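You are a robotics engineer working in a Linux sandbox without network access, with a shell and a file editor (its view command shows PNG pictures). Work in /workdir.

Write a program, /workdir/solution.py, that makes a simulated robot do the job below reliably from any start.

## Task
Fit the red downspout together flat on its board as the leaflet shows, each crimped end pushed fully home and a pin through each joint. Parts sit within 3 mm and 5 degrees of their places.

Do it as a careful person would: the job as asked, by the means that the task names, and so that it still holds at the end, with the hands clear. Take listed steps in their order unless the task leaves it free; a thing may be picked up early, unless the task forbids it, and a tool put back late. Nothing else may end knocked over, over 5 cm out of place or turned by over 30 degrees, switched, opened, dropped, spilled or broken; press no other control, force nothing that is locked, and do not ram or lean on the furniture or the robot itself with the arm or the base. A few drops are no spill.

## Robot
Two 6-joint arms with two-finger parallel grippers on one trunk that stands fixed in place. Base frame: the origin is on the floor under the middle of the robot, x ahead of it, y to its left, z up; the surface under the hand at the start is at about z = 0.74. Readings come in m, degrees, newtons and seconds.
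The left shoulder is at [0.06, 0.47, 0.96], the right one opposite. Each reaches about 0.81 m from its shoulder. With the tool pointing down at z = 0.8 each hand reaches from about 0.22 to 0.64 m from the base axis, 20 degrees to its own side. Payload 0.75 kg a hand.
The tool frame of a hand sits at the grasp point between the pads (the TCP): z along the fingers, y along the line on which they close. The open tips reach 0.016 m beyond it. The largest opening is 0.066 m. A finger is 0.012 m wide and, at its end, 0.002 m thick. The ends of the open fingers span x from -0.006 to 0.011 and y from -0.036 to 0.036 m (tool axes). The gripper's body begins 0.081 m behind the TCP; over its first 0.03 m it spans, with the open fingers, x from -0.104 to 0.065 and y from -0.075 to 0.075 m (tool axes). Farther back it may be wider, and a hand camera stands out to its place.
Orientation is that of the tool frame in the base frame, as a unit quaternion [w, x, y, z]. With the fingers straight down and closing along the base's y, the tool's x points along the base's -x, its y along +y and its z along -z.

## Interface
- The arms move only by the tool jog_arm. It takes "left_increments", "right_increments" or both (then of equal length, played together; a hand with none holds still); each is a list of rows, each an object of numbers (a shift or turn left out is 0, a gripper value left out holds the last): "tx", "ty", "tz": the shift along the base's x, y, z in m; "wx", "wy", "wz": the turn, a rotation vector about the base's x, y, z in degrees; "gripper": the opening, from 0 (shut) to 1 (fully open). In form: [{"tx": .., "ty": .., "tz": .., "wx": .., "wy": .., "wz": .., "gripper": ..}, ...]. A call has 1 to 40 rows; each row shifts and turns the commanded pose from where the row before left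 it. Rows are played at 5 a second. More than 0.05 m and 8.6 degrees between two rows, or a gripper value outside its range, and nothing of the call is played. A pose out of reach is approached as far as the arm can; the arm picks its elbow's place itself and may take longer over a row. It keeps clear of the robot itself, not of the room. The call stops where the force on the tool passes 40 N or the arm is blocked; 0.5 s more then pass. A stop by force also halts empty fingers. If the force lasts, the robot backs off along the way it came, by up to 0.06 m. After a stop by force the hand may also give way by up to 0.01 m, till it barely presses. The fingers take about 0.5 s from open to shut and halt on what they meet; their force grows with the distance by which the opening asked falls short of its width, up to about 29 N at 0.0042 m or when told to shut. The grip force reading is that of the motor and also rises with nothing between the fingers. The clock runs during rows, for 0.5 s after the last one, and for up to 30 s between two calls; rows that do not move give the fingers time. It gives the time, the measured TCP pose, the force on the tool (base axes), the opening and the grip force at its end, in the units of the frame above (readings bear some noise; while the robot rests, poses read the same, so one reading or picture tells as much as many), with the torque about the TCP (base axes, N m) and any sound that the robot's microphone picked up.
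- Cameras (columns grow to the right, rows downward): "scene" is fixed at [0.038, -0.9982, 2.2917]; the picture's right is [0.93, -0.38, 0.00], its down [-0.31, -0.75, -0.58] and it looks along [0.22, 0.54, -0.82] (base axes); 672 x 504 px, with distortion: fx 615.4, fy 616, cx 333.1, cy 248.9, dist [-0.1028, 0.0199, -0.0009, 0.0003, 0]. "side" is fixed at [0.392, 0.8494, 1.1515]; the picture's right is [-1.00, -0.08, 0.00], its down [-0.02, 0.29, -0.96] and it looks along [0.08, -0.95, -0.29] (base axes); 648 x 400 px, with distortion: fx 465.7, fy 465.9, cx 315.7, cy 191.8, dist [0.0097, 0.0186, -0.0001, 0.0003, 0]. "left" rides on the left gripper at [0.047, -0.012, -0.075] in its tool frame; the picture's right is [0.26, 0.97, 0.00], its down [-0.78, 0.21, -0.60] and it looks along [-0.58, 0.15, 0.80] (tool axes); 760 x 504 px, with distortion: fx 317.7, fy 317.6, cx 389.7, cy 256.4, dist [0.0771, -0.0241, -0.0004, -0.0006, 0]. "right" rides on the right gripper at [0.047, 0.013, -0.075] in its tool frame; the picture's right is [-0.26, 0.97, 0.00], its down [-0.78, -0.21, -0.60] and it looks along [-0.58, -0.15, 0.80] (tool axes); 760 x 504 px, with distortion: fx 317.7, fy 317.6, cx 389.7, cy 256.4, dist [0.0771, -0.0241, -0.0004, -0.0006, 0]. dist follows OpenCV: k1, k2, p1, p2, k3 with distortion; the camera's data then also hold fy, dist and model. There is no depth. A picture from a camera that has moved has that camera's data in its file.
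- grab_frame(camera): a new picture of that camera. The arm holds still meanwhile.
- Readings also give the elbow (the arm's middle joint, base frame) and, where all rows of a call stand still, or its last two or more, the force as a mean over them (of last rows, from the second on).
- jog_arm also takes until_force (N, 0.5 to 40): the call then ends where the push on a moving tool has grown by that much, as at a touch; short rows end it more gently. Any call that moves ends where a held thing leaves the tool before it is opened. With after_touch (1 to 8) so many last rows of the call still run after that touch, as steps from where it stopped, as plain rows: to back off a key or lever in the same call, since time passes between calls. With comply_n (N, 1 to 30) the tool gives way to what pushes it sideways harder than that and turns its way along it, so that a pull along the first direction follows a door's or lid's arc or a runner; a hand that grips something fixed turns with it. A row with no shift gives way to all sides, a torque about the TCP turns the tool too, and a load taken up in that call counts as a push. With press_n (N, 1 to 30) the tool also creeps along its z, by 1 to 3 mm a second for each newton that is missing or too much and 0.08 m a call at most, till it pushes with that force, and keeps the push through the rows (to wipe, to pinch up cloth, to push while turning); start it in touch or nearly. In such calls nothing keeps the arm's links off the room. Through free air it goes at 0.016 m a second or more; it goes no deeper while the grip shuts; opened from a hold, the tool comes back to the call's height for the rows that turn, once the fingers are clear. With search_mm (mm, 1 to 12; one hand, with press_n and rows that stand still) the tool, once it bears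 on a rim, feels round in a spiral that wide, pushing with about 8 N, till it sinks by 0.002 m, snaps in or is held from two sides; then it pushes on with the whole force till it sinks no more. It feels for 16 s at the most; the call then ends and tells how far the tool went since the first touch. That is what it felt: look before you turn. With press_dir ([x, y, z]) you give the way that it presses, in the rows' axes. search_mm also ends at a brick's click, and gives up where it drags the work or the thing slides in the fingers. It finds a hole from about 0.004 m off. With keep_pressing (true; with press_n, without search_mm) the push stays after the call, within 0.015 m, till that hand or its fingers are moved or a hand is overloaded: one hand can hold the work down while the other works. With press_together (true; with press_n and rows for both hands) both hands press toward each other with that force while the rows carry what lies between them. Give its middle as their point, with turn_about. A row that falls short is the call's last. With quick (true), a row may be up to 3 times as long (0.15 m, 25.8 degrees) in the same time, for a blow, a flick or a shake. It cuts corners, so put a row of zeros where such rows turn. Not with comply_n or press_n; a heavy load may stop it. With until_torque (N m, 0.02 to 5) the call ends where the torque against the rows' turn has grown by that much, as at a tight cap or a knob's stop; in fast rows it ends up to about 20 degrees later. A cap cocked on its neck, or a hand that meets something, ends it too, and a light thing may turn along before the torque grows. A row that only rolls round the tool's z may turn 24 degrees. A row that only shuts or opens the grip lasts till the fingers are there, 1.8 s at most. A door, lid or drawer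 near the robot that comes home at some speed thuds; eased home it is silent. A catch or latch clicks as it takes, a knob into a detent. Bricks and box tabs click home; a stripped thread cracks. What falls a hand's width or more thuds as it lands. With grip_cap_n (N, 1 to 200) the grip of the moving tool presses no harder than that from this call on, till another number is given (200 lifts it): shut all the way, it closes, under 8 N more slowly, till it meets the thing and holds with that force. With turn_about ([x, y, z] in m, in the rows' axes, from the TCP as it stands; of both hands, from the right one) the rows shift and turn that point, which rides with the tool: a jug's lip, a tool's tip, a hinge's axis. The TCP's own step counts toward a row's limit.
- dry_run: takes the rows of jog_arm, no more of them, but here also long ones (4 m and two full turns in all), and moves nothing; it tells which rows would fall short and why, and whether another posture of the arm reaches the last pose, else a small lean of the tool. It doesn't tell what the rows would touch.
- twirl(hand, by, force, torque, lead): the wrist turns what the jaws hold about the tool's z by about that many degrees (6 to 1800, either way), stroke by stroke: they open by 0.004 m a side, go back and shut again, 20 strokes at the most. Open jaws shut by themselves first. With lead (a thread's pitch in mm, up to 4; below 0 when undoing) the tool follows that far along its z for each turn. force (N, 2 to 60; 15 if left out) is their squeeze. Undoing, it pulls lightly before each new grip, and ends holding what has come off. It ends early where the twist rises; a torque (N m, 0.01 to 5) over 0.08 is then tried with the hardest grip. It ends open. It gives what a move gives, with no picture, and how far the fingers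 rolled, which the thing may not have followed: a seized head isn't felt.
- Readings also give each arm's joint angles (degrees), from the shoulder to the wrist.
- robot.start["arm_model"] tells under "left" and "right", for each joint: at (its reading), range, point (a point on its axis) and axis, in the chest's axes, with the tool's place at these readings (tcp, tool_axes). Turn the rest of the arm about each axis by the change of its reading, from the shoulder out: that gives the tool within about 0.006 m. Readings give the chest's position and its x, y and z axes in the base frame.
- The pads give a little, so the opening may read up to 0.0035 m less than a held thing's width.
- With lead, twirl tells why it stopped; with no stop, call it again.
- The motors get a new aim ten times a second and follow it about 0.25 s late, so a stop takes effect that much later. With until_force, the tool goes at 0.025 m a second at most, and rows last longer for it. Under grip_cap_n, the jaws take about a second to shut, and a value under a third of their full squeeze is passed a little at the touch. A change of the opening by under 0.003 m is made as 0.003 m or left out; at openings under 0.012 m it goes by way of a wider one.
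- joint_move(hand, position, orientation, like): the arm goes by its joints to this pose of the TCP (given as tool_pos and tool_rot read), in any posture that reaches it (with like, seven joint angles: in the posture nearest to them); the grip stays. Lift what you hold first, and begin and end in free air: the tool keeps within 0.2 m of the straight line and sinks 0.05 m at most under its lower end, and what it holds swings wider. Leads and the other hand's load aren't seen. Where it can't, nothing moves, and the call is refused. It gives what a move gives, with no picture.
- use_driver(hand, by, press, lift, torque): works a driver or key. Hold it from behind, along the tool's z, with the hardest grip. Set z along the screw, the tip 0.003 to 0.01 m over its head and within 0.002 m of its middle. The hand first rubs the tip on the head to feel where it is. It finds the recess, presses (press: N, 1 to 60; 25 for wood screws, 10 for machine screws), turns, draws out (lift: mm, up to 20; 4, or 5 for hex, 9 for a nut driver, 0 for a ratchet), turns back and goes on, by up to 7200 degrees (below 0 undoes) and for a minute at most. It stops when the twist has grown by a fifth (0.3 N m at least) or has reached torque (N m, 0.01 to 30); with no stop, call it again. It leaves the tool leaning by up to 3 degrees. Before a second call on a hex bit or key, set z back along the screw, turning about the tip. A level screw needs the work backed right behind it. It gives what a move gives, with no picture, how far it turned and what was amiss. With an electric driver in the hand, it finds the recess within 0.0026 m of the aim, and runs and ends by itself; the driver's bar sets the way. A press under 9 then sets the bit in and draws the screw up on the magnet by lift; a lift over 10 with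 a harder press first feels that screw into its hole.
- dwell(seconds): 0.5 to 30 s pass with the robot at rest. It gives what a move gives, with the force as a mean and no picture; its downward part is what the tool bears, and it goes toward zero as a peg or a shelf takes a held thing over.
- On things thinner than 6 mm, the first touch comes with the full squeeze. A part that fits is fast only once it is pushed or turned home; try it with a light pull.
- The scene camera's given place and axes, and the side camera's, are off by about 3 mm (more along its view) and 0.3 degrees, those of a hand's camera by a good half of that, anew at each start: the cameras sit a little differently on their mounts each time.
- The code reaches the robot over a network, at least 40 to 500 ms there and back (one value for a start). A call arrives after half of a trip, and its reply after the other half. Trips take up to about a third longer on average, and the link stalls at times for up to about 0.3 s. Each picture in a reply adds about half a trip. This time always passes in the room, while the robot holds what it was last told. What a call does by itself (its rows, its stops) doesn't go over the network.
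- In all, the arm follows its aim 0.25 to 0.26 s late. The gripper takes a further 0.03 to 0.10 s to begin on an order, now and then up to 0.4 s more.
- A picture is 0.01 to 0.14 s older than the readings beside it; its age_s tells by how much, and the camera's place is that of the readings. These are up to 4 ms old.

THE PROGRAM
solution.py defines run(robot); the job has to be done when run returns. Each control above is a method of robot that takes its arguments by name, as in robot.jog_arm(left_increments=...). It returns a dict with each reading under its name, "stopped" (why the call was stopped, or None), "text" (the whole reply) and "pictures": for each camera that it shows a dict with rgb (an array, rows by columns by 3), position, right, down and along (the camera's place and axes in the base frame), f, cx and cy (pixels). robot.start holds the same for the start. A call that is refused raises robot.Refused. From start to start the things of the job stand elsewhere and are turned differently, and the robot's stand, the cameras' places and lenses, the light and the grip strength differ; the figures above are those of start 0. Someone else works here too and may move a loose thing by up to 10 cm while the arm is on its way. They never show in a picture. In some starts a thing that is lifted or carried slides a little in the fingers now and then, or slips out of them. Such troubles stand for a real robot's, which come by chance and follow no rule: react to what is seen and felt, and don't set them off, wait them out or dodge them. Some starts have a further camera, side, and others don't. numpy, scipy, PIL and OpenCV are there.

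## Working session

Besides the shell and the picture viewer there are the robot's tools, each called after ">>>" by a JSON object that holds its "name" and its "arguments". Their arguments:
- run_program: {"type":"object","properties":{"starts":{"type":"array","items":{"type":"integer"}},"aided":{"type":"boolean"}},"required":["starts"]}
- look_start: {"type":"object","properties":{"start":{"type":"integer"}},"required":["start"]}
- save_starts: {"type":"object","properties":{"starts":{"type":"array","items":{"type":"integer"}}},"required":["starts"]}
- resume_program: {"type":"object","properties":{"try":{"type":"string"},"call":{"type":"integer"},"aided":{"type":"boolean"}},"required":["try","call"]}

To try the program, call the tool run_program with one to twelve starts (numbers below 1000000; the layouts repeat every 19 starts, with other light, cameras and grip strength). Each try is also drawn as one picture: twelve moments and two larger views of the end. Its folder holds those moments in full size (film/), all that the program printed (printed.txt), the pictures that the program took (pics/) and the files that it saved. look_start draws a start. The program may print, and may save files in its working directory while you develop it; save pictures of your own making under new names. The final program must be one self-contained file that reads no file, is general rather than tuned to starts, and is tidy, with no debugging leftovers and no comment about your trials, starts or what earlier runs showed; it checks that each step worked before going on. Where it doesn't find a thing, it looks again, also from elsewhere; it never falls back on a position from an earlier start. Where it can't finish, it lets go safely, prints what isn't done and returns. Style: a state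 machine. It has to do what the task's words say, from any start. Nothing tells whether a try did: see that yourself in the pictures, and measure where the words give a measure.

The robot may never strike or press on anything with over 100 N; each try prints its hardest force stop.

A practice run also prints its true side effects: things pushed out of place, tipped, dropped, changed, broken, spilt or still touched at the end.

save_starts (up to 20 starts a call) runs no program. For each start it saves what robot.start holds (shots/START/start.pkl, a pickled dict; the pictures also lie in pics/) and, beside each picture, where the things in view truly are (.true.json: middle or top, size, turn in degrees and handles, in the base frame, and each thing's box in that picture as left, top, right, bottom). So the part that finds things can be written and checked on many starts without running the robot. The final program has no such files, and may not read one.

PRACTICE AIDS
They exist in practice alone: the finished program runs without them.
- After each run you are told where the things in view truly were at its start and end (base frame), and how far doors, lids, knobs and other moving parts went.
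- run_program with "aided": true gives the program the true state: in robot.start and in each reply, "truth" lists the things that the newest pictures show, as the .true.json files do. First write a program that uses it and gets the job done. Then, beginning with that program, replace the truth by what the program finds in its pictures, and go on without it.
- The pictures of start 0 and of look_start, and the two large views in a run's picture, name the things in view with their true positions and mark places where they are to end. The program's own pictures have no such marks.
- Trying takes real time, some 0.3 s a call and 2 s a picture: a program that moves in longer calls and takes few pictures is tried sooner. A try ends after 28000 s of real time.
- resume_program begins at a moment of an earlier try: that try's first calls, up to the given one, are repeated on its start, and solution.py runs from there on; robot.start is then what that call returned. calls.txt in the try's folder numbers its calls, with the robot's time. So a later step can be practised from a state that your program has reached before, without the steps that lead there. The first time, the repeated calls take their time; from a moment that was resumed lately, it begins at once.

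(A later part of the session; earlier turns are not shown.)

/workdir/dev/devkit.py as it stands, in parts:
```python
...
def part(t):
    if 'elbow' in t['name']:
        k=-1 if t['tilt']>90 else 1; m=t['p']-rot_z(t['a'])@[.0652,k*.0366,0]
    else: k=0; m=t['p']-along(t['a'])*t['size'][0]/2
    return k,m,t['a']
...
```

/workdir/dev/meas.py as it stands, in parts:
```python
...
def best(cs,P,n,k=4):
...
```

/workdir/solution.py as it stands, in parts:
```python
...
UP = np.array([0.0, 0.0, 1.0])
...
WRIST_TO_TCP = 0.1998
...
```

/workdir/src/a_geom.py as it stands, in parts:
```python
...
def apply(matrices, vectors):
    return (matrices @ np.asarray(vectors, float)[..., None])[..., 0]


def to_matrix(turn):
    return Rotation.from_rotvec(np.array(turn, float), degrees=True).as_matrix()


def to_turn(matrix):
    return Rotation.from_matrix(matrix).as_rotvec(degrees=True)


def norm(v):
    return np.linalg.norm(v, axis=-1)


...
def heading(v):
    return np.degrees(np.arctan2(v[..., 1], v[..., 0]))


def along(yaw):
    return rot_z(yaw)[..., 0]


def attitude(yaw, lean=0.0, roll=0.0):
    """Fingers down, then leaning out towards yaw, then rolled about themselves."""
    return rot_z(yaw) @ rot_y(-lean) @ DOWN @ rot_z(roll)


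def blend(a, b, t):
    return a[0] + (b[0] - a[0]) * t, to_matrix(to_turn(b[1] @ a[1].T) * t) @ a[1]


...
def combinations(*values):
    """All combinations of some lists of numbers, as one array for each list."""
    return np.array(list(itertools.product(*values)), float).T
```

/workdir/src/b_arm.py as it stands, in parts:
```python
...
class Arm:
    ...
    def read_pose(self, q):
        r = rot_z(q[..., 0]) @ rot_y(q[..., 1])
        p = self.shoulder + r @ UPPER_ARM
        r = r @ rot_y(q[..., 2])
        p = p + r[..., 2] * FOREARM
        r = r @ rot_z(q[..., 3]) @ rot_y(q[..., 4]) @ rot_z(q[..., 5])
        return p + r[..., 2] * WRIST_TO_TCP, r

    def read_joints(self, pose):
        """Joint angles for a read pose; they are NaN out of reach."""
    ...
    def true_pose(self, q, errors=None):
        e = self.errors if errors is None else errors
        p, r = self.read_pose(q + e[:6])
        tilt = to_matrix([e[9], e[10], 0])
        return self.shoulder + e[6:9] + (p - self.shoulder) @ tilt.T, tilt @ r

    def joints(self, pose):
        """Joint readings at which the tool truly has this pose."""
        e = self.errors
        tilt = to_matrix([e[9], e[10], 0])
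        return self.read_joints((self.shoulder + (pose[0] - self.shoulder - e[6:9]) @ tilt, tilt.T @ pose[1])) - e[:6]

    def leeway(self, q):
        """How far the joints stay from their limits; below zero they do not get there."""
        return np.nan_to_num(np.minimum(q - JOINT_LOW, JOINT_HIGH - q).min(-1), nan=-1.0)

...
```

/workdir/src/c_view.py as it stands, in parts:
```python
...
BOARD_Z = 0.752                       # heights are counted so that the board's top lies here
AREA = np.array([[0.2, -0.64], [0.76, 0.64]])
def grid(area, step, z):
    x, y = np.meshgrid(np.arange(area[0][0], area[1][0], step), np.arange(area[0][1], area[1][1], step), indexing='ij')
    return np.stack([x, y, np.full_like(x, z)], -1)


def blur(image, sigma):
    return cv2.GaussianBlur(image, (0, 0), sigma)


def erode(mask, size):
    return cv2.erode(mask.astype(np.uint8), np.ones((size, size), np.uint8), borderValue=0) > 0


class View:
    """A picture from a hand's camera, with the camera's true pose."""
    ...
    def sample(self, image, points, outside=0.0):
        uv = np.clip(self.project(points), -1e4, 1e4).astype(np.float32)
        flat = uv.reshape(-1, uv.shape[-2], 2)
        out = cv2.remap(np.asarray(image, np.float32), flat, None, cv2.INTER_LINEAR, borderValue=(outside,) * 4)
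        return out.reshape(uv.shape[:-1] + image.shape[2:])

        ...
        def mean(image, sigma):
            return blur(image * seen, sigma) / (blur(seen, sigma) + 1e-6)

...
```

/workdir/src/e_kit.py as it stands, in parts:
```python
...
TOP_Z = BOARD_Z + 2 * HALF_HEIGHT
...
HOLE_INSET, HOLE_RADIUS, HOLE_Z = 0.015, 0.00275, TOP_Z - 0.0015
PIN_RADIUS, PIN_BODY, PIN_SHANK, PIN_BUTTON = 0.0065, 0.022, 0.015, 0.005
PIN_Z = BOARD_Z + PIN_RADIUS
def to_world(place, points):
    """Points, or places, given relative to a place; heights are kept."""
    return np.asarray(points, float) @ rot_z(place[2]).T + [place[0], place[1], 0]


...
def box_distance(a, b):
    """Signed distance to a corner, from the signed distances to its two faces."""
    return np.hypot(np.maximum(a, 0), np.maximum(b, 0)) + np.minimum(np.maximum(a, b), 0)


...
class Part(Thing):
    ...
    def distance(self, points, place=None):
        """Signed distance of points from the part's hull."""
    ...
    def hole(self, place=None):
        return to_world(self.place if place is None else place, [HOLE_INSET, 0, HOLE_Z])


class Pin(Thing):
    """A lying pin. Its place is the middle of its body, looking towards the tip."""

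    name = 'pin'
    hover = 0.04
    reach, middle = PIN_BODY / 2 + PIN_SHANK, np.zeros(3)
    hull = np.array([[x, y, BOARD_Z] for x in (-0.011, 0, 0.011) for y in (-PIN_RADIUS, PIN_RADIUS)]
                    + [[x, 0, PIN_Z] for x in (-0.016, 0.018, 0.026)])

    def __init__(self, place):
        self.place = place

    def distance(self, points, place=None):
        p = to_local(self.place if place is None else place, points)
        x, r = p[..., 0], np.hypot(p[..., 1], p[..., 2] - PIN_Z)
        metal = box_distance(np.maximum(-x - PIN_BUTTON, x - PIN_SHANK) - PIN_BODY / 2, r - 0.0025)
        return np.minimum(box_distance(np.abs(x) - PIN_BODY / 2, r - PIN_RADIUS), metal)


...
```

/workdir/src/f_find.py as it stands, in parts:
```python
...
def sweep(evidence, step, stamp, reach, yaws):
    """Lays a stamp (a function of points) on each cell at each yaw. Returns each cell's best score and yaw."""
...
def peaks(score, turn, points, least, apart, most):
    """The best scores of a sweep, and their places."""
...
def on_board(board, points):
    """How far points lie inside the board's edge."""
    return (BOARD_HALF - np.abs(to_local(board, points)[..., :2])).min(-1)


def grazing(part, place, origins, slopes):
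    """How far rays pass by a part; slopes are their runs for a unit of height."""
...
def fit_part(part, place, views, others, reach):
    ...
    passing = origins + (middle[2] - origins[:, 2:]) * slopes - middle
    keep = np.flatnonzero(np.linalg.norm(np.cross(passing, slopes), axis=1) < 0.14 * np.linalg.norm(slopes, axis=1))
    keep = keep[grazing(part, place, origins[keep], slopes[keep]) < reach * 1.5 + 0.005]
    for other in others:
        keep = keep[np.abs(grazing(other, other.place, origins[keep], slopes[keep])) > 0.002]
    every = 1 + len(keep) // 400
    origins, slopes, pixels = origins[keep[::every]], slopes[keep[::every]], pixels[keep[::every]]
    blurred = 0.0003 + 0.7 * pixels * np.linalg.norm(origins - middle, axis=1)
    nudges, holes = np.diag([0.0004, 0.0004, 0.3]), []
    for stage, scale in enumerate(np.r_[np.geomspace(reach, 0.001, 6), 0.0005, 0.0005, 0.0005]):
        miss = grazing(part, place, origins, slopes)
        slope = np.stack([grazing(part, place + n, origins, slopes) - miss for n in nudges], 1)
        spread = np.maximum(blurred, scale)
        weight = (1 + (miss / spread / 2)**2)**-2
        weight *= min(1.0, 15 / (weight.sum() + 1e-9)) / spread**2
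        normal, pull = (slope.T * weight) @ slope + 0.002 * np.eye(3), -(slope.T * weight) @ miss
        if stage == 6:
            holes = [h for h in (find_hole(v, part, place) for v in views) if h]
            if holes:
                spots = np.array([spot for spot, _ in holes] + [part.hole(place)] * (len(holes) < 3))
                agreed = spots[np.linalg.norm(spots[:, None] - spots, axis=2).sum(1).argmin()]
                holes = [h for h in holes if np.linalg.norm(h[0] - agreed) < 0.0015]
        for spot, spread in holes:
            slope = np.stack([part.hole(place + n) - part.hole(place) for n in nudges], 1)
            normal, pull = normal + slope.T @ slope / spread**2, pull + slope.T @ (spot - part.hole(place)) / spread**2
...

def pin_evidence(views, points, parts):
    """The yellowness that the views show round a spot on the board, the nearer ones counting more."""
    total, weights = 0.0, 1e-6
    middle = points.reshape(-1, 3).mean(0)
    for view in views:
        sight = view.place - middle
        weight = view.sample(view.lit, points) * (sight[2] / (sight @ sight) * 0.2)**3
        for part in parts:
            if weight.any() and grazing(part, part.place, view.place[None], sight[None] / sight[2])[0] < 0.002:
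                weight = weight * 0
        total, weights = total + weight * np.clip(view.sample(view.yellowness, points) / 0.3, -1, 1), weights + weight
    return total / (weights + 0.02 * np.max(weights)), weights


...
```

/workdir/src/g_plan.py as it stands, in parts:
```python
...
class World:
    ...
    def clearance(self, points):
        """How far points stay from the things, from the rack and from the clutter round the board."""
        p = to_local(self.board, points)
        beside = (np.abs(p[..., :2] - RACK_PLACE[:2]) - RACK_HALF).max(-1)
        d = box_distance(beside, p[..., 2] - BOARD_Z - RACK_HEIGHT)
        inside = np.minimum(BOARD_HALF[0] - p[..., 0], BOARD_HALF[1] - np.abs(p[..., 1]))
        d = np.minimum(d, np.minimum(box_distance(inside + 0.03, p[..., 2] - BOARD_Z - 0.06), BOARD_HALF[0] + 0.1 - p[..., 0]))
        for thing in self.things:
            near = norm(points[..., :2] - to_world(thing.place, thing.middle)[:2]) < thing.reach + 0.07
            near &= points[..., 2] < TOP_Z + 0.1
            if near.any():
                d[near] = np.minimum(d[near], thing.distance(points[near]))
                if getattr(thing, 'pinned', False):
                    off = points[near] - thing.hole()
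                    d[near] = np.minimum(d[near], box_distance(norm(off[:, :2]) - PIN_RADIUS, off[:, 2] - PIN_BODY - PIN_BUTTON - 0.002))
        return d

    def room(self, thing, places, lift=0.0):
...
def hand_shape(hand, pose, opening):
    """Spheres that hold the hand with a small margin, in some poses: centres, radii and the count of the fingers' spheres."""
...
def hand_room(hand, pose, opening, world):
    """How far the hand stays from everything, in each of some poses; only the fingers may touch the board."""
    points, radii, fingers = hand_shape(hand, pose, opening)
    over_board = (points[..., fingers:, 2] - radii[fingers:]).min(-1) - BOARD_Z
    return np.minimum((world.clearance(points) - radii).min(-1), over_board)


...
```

```bash
cd /workdir && cat > src/d_hand.py <<'E'
# ---------------------------------------------------------------- moving the hands

FULL_OPENING = 0.066
ROW_KEYS = ('tx', 'ty', 'tz', 'wx', 'wy', 'wz')
NO_PUSH = np.zeros(6)


class Trouble(Exception):
    """A step did not work out."""


class Hand(Arm):
    """An arm with its servo: the soft joints are led through their friction and the rest is learnt as a bias."""

    def __init__(self, side, robot):
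        super().__init__(side)
        self.robot = robot
        self.note(robot.start)
        self.command = self.read_pose(self.q)
        self.goal, self.bias, self.way = self.q, np.zeros(6), np.zeros(6)
        self.opening = FULL_OPENING

    def note(self, reply):
        q = np.array(reply[self.side + '_joint angles'], float)[[0, 1, 3, 4, 5, 6]]
        q[[0, 3, 5]] *= -self.sign
        finer = self.read_joints((np.array(reply[self.side + '_tool_pos']), self.read_pose(q)[1]))
        self.q = finer if np.abs(finer - q).max() < 0.5 else q
        self.width = reply[self.side + '_width']

    @property
    def pose(self):
        return self.true_pose(self.q)

    def aim(self, q, push):
        """The command under which the arm comes to q; push is the share of each joint's friction to overcome."""
        load = 1.0 + 10.0 * norm((self.read_pose(np.r_[q[:4], 0, 0])[0] - self.shoulder)[:2])
        friction = np.array([0.23, 0.09 * load, 0.5, 0.13, 0.1, 0.33])
        p, r = self.read_pose(q + friction * push - [0, 0.15 * load, 0.5, 0, 0, 0])
        return p + self.bias[:3], r @ to_matrix(self.bias[3:])

    def play(self, rows):
        for first in range(0, len(rows), 40):
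            reply = self.robot.jog_arm(**{self.side + '_increments': rows[first:first + 40]})
            self.note(reply)
            if reply['stopped'] or 'is now the measured one' in reply['text']:
                self.goal, self.command = self.q, self.aim(self.q, NO_PUSH)
                raise Trouble(f'the {self.side} hand was stopped: {reply["stopped"]}')

    def follow(self, path, pushes=None):
        """Moves along a path of joint angles, one set a row; at its end the joints are left in the middle of their play."""
        if pushes is None:
            pushes = np.tanh(np.diff([self.goal, *path], axis=0) / 0.05)
            self.way = pushes[-1]
        aims = [self.aim(q, push) for q, push in zip(path, pushes)]
        rows = []
        for aim in aims + aims[-1:] * 2 + [self.aim(path[-1], NO_PUSH)]:
            shift, turn = aim[0] - self.command[0], to_turn(aim[1] @ self.command[1].T)
            count = 1 + int(max(norm(shift) / 0.049, norm(turn) / 8.5))
            rows += [dict(zip(ROW_KEYS, map(float, np.r_[shift, turn] / count)))] * count
            self.command = aim
        self.goal = path[-1]
        self.play(rows)

    def line(self, poses, speed):
        """Moves the tool along straight lines through true poses."""
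        stops, last = [], self.true_pose(self.goal)
        for pose in poses:
            far = max(norm(pose[0] - last[0]), norm(to_turn(pose[1] @ last[1].T)) * 0.002)
            count = 1 + int(far / speed * 5)
            stops += [blend(last, pose, (k + 1) / count) for k in range(count)]
            last = pose
        path = self.joints(tuple(map(np.array, zip(*stops))))
        if not (self.leeway(path) > -2).all() or np.isnan(path).any():
            raise Trouble(f'the {self.side} hand cannot follow a straight line there')
        self.follow(path)

    def shift(self, by, speed):
        p, r = self.true_pose(self.goal)
        self.line([(p + by, r)], speed)

    def swing(self, stops):
        """Moves through free air by the joints, from one set of angles to the next."""
        path = []
        for a, b in zip([self.goal, *stops], stops):
            far = max(norm(self.read_pose(b)[0] - self.read_pose(a)[0]) / 0.04, np.abs(b - a).max() / 7)
            ease = np.linspace(0, 1, 3 + int(far * 1.3))[1:]
            path += [a + (b - a) * t for t in ease - np.sin(2 * np.pi * ease) / 14]
        self.follow(path)
        self.learn(0.6)

    def miss(self):
        """By how much the tool misses its goal: a shift, and a turn in its own axes."""
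        goal, now = self.read_pose(self.goal), self.read_pose(self.q)
        return np.r_[goal[0] - now[0], to_turn(now[1].T @ goal[1])]

    def learn(self, gain):
        self.bias += gain * self.miss()

    def settle(self, within, tries=3):
        """Corrects the hand in free air until it stands at its goal."""
        for _ in range(tries):
            if norm(self.miss()[:3]) < within and norm(self.miss()[3:]) < 1:
                return
            self.learn(0.8)
            way = np.tanh((self.goal - self.q) / 0.05)
            self.follow([self.goal], [np.where(way * self.way > 0, way, 0.7 * way)])

    def trim(self, point, target, within, tries=6):
        """Swings the tool about the wrist until its point stands over the target; the stiffer joints stay at rest."""
        for _ in range(tries):
            p, r = self.pose
            miss = (target - p - r @ point)[:2]
            if norm(miss) < within:
                return
            p, r = self.true_pose(self.goal)
            wrist = p - r[:, 2] * WRIST_TO_TCP
            lever = p + r @ point - wrist
            turn = to_matrix(0.6 * np.degrees(np.cross(lever, np.r_[miss, -lever[:2] @ miss / lever[2]]) / (lever @ lever)))
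            q = self.joints((wrist + turn @ (p - wrist), turn @ r))
            self.follow([q], [0.5 * np.tanh((q - self.goal) / 0.05)])

    def relax(self):
        """Takes the strain out of the joints where the hand stands."""
        self.follow([self.q], [NO_PUSH])

    def grip(self, opening):
        self.opening = opening
        self.play([{'gripper': float(min(1.0, opening / FULL_OPENING))}, {}])

    def look(self):
        return View(self, self.robot.grab_frame(camera=self.side)['pictures'][self.side])

    def own_pose(self, x, y, z, yaw, lean, roll):
        """A pose given for the left hand, mirrored for the right one."""
        return np.array([x, y * self.sign, z]), attitude(yaw * self.sign, lean, roll * self.sign)


E
cat > src/i_route.py <<'E'
# ---------------------------------------------------------------- routes and viewpoints

CEILING = TOP_Z + 0.04                  # over it nothing stands on the board


def headroom(hand, pose, opening):
    points, radii, _ = hand_shape(hand, pose, opening)
    return (points[..., 2] - radii).min(-1) - CEILING


def between(a, b, count):
    return a[..., None, :] + (b - a)[..., None, :] * np.linspace(0, 1, count)[:, None]


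def exits(hand, q, world):
    """Joint angles over the ceiling between which and q the hand can move directly, with what each costs."""
    p, r = hand.true_pose(q)
    rise = max(0.0, -headroom(hand, (p, r), hand.opening))
    ways = np.array([UP, -r[:, 2] / max(-r[2, 2], 0.3), UP + 0.5 * np.r_[-r[:2, 2], 0], UP + 0.3 * r[:, 1], UP - 0.3 * r[:, 1]])
    shifts = np.concatenate([ways * (rise + more) for more in (0.012, 0.05)])
    lifted = [q - np.array([0, a, 0, 0, -a * keep, 0]) for a in (0, 5, 10, 16, 24) for keep in (0, 1)]
    ends = np.r_[hand.joints((p + shifts, r + np.zeros((len(shifts), 1, 1)))), lifted]
    ends = ends[hand.leeway(ends) > min(0, hand.leeway(q)) - 0.5]
    ends = ends[headroom(hand, hand.true_pose(ends), hand.opening) > 0]
    room = hand_room(hand, hand.true_pose(between(q, ends, 10)), hand.opening, world)
    wanted = np.minimum(0.02, np.minimum(room[:, :1], 0.02) + np.linspace(0, 0.02, 10))
    return ends, 0.005 * np.abs(ends - q).max(1) + 100 * np.maximum(0, wanted - room).max(1)


def route(hand, goal, world):
    """Joint angles by which the hand swings to goal: out from among the things, over them, and in again."""
    (outs, out_cost), (ins, in_cost) = exits(hand, hand.goal, world), exits(hand, goal, world)
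    for pair in np.argsort((out_cost[:, None] + in_cost).ravel()):
        a, b = outs[pair // len(ins)], ins[pair % len(ins)]
        poses = hand.true_pose(between(a, b, 16))
        if headroom(hand, poses, hand.opening).min() > -0.002 and hand_room(hand, poses, hand.opening, world).min() > 0.008:
            stops = [hand.goal, a, b, goal]
            return [q for last, q in zip(stops, stops[1:]) if np.abs(q - last).max() > 0.01] or [goal]
    raise Trouble(f'the {hand.side} hand has no free way')


def in_sight(hand, poses, spots):
    """How well the hand's camera shows each of some spots past the open fingers, in each of some poses."""
    sights = spots - (poses[0] + apply(poses[1], hand.mount[0]))[:, None]
    c = sights @ poses[1] @ hand.mount[1]
    x, y = np.abs(c[..., 0]) / np.maximum(c[..., 2], 1e-3), c[..., 1] / np.maximum(c[..., 2], 1e-3)
    free = (y > -0.7) & ((y < -0.35) & (x < 0.9) | (y < -0.02) & (x < 0.25))
    far = norm(sights)
    return free * np.minimum(1, 0.19 / far)**2 * (sights[..., 2] / far)**2


def viewpoints(hand, spots, weights, world, count):
    """Joint angles for up to count pictures, from different sides, that together show some spots best."""
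    middle = weights @ spots / weights.sum()
    aims = [middle] + [(middle + spots[k]) / 2 for k in ((spots - middle)[:, :2] @ along(np.arange(0, 360, 90))[:, :2].T).argmax(0)]
    yaw, lean, roll, far, aim = combinations(heading(middle - hand.shoulder) + np.array([-35, 0, 35]), [-18, 0, 18, 35, 50],
                                             range(-150, 180, 30), [0.17, 0.22, 0.28], range(len(aims)))
    r = attitude(yaw, lean, roll)
    sight = r @ hand.mount[1] @ [0, -0.43, 0.9]
    p = np.array(aims)[aim.astype(int)] - sight * far[:, None] - r @ hand.mount[0]
    q = hand.joints((p, r))
    good = np.flatnonzero(hand.leeway(q) > 3)
    good = good[headroom(hand, (p[good], r[good]), FULL_OPENING) > 0.003]
    good = good[hand_room(hand, (p[good], r[good]), FULL_OPENING, world) > 0.03]
    q, sight, shown = q[good], sight[good], in_sight(hand, (p[good], r[good]), spots)
    chosen, seen, fresh, last = [], 0.0, np.ones(len(q), bool), hand.goal
    while len(chosen) < count and fresh.any():
        score = np.sqrt(seen + shown) @ weights / weights.sum() - 0.0006 * np.abs(q - last).max(1)
        k = np.where(fresh, score, -np.inf).argmax()
        chosen.append(q[k])
        seen, last = seen + shown[k], q[k]
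        fresh &= sight @ sight[k] < np.cos(np.radians(14))
    return chosen


E
python - <<'E'
p='/workdir/src/f_find.py'; s=open(p).read()
# prior in the fit, pinned holes skipped
s=s.replace("""    nudges, holes = np.diag([0.0004, 0.0004, 0.3]), []
""","""    nudges, holes, prior = np.diag([0.0004, 0.0004, 0.3]), [], place
    trust = (0.0004 / reach)**2
""")
s=s.replace("""        normal, pull = (slope.T * weight) @ slope + 0.002 * np.eye(3), -(slope.T * weight) @ miss
        if stage == 6:""","""        normal = (slope.T * weight) @ slope + (trust + 0.002) * np.eye(3)
        pull = trust * (prior - place) / nudges.diagonal() - (slope.T * weight) @ miss
        if stage == 6 and not part.pinned:""")
a=s.index("def pin_evidence(")
s=s[:a]+'''def hidden(view, spot, parts):
    """Whether a part, or a pin that stands in it, is between a camera and a spot on the board."""
    line = spot + np.outer(np.linspace(0, TOP_Z + 0.03 - spot[2], 30), (view.place - spot) / (view.place - spot)[2])
    return any(p.distance(line).min() < 0.002 or p.pinned and p.pin_distance(line).min() < 0.012 for p in parts)


def pin_evidence(views, points, parts):
    """The yellowness that the views show round a spot on the board, the nearer ones counting more."""
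    total, weights = 0.0, np.full(points.shape[:2], 1e-6)
    middle = points.reshape(-1, 3).mean(0)
    for view in views:
        sight = view.place - middle
        weight = view.sample(view.lit, points) * (sight[2] / (sight @ sight) * 0.2)**3
        if weight.any() and not hidden(view, middle, parts):
            total, weights = total + weight * np.clip(view.sample(view.yellowness, points) / 0.3, -1, 1), weights + weight
    return total / (weights + 0.02 * weights.max())


def fit_pin(views, spot, reach, parts):
    """The merit and place of the pin that the views show within reach of a spot, or None."""
    patch = grid([spot[:2] - reach - 0.027, spot[:2] + reach + 0.027], 0.0006, PIN_Z)
    near = norm(patch[..., :2] - spot[:2]) < reach
    score, turn = sweep(pin_evidence(views, patch, parts), 0.0006, pin_stamp, 0.026, np.arange(0, 360, 3))
    return next(iter(peaks(np.where(near, score, 0), turn, patch, 0.74, 1, 1)), None)


def find_pins(views, board, parts):
    """Places of the lying pins that the views show, the surest first."""
    points = grid(AREA, 0.002, PIN_Z)
    orange = sum(v.sample(v.orange, points) for v in views)
    share = blur(orange / (orange + sum(v.sample(v.wood & ~v.orange, points) for v in views) + 0.2), 2)
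    share[on_board(board, points) < 0] = 0
    found = filter(None, (fit_pin(views, spot, 0.009, parts) for _, spot in peaks(share, share * 0, points, 0.3, 0.018, 14)))
    places = []
    for _, place in sorted(found, key=lambda pin: -pin[0]):
        if all(norm(place[:2] - other[:2]) > 0.012 for other in places):
            places.append(place)
    return places


def bare_at(view, pin):
    """Whether a view shows plain wood where a pin should lie."""
    body = to_world(pin.place, [[[x, y, PIN_Z] for x in (-0.008, 0, 0.008) for y in (-0.003, 0.003)]])
    return norm(view.place - body[0, 0]) < 0.35 and view.sample(erode(view.wood & ~view.orange, 3), body).min() > 0.9


def at_odds(view, board, parts):
    """Whether a view shows red on the board where no part is known, or wood where one is."""
    points = grid(AREA, 0.008, BOARD_Z).reshape(-1, 3)
    points = points[(on_board(board, points) > 0) & (norm(points - view.place) < 2 * (view.place[2] - BOARD_Z))]
    points = points[view.sample(erode(view.red, 5), points[None])[0] > 0.99] if len(points) else points
    slopes = (points - view.place) / (BOARD_Z - view.place[2])
    stray = np.min([grazing(part, part.place, points, slopes) for part in parts], 0) > 0.01
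    tops = [to_world(part.place, part.points([-0.012, 0, 0.012], TOP_Z - 0.004, inset=0.01))[None] for part in parts]
    wood = erode(view.wood & ~view.orange, 5)
    return stray.sum() > 12 or any(view.sample(wood, top).mean() > 0.2 for top in tops)


def pin_height(view, part):
    """How much too high a view shows the pin in a part's hole: NaN if the hole is out of sight, infinite if it is empty."""
    heights = np.arange(-0.02, 0.05, 0.0005)
    line = (part.hole() + np.outer(heights + TOP_Z - HOLE_Z, UP))[None]
    if view.sample(view.red | view.lit, line)[0, (heights > 0) & (heights < PIN_BODY)].mean() < 0.6:
        return np.nan
    body = heights[view.sample(view.orange, line)[0] > 0.5]
    return np.median(body) - PIN_BODY / 2 if len(body) > PIN_BODY / 0.0005 * 0.7 else np.inf


'''
open(p,'w').write(s)
p='/workdir/src/e_kit.py'; s=open(p).read()
s=s.replace("""HOLE_INSET, 0, HOLE_Z])

""","""HOLE_INSET, 0, HOLE_Z])

    def pin_distance(self, points):
        \"\"\"Distance of points from a pin that stands in the hole.\"\"\"
        off = points - self.hole()
        return box_distance(norm(off[..., :2]) - PIN_RADIUS, np.abs(off[..., 2] - 0.015) - 0.015)

""",1)
s=s.replace("    name = 'pin'\n","    name, pinned = 'pin', False\n")
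open(p,'w').write(s)
p='/workdir/src/g_plan.py'; s=open(p).read()
a=s.index("                if getattr(thing, 'pinned', False):"); b=s.index("        return d\n")
s=s[:a]+"""                if thing.pinned:
                    d[near] = np.minimum(d[near], thing.pin_distance(points[near]))
"""+s[b:]
open(p,'w').write(s)
E
grep -n "def pin_distance" -B4 -A6 src/e_kit.py
```

```text
93-
94-    def hole(self, place=None):
95-        return to_world(self.place if place is None else place, [HOLE_INSET, 0, HOLE_Z])
96-
97:    def pin_distance(self, points):
98-        """Distance of points from a pin that stands in the hole."""
99-        off = points - self.hole()
100-        return box_distance(norm(off[..., :2]) - PIN_RADIUS, np.abs(off[..., 2] - 0.015) - 0.015)
101-
102-
103-class Pin(Thing):
```

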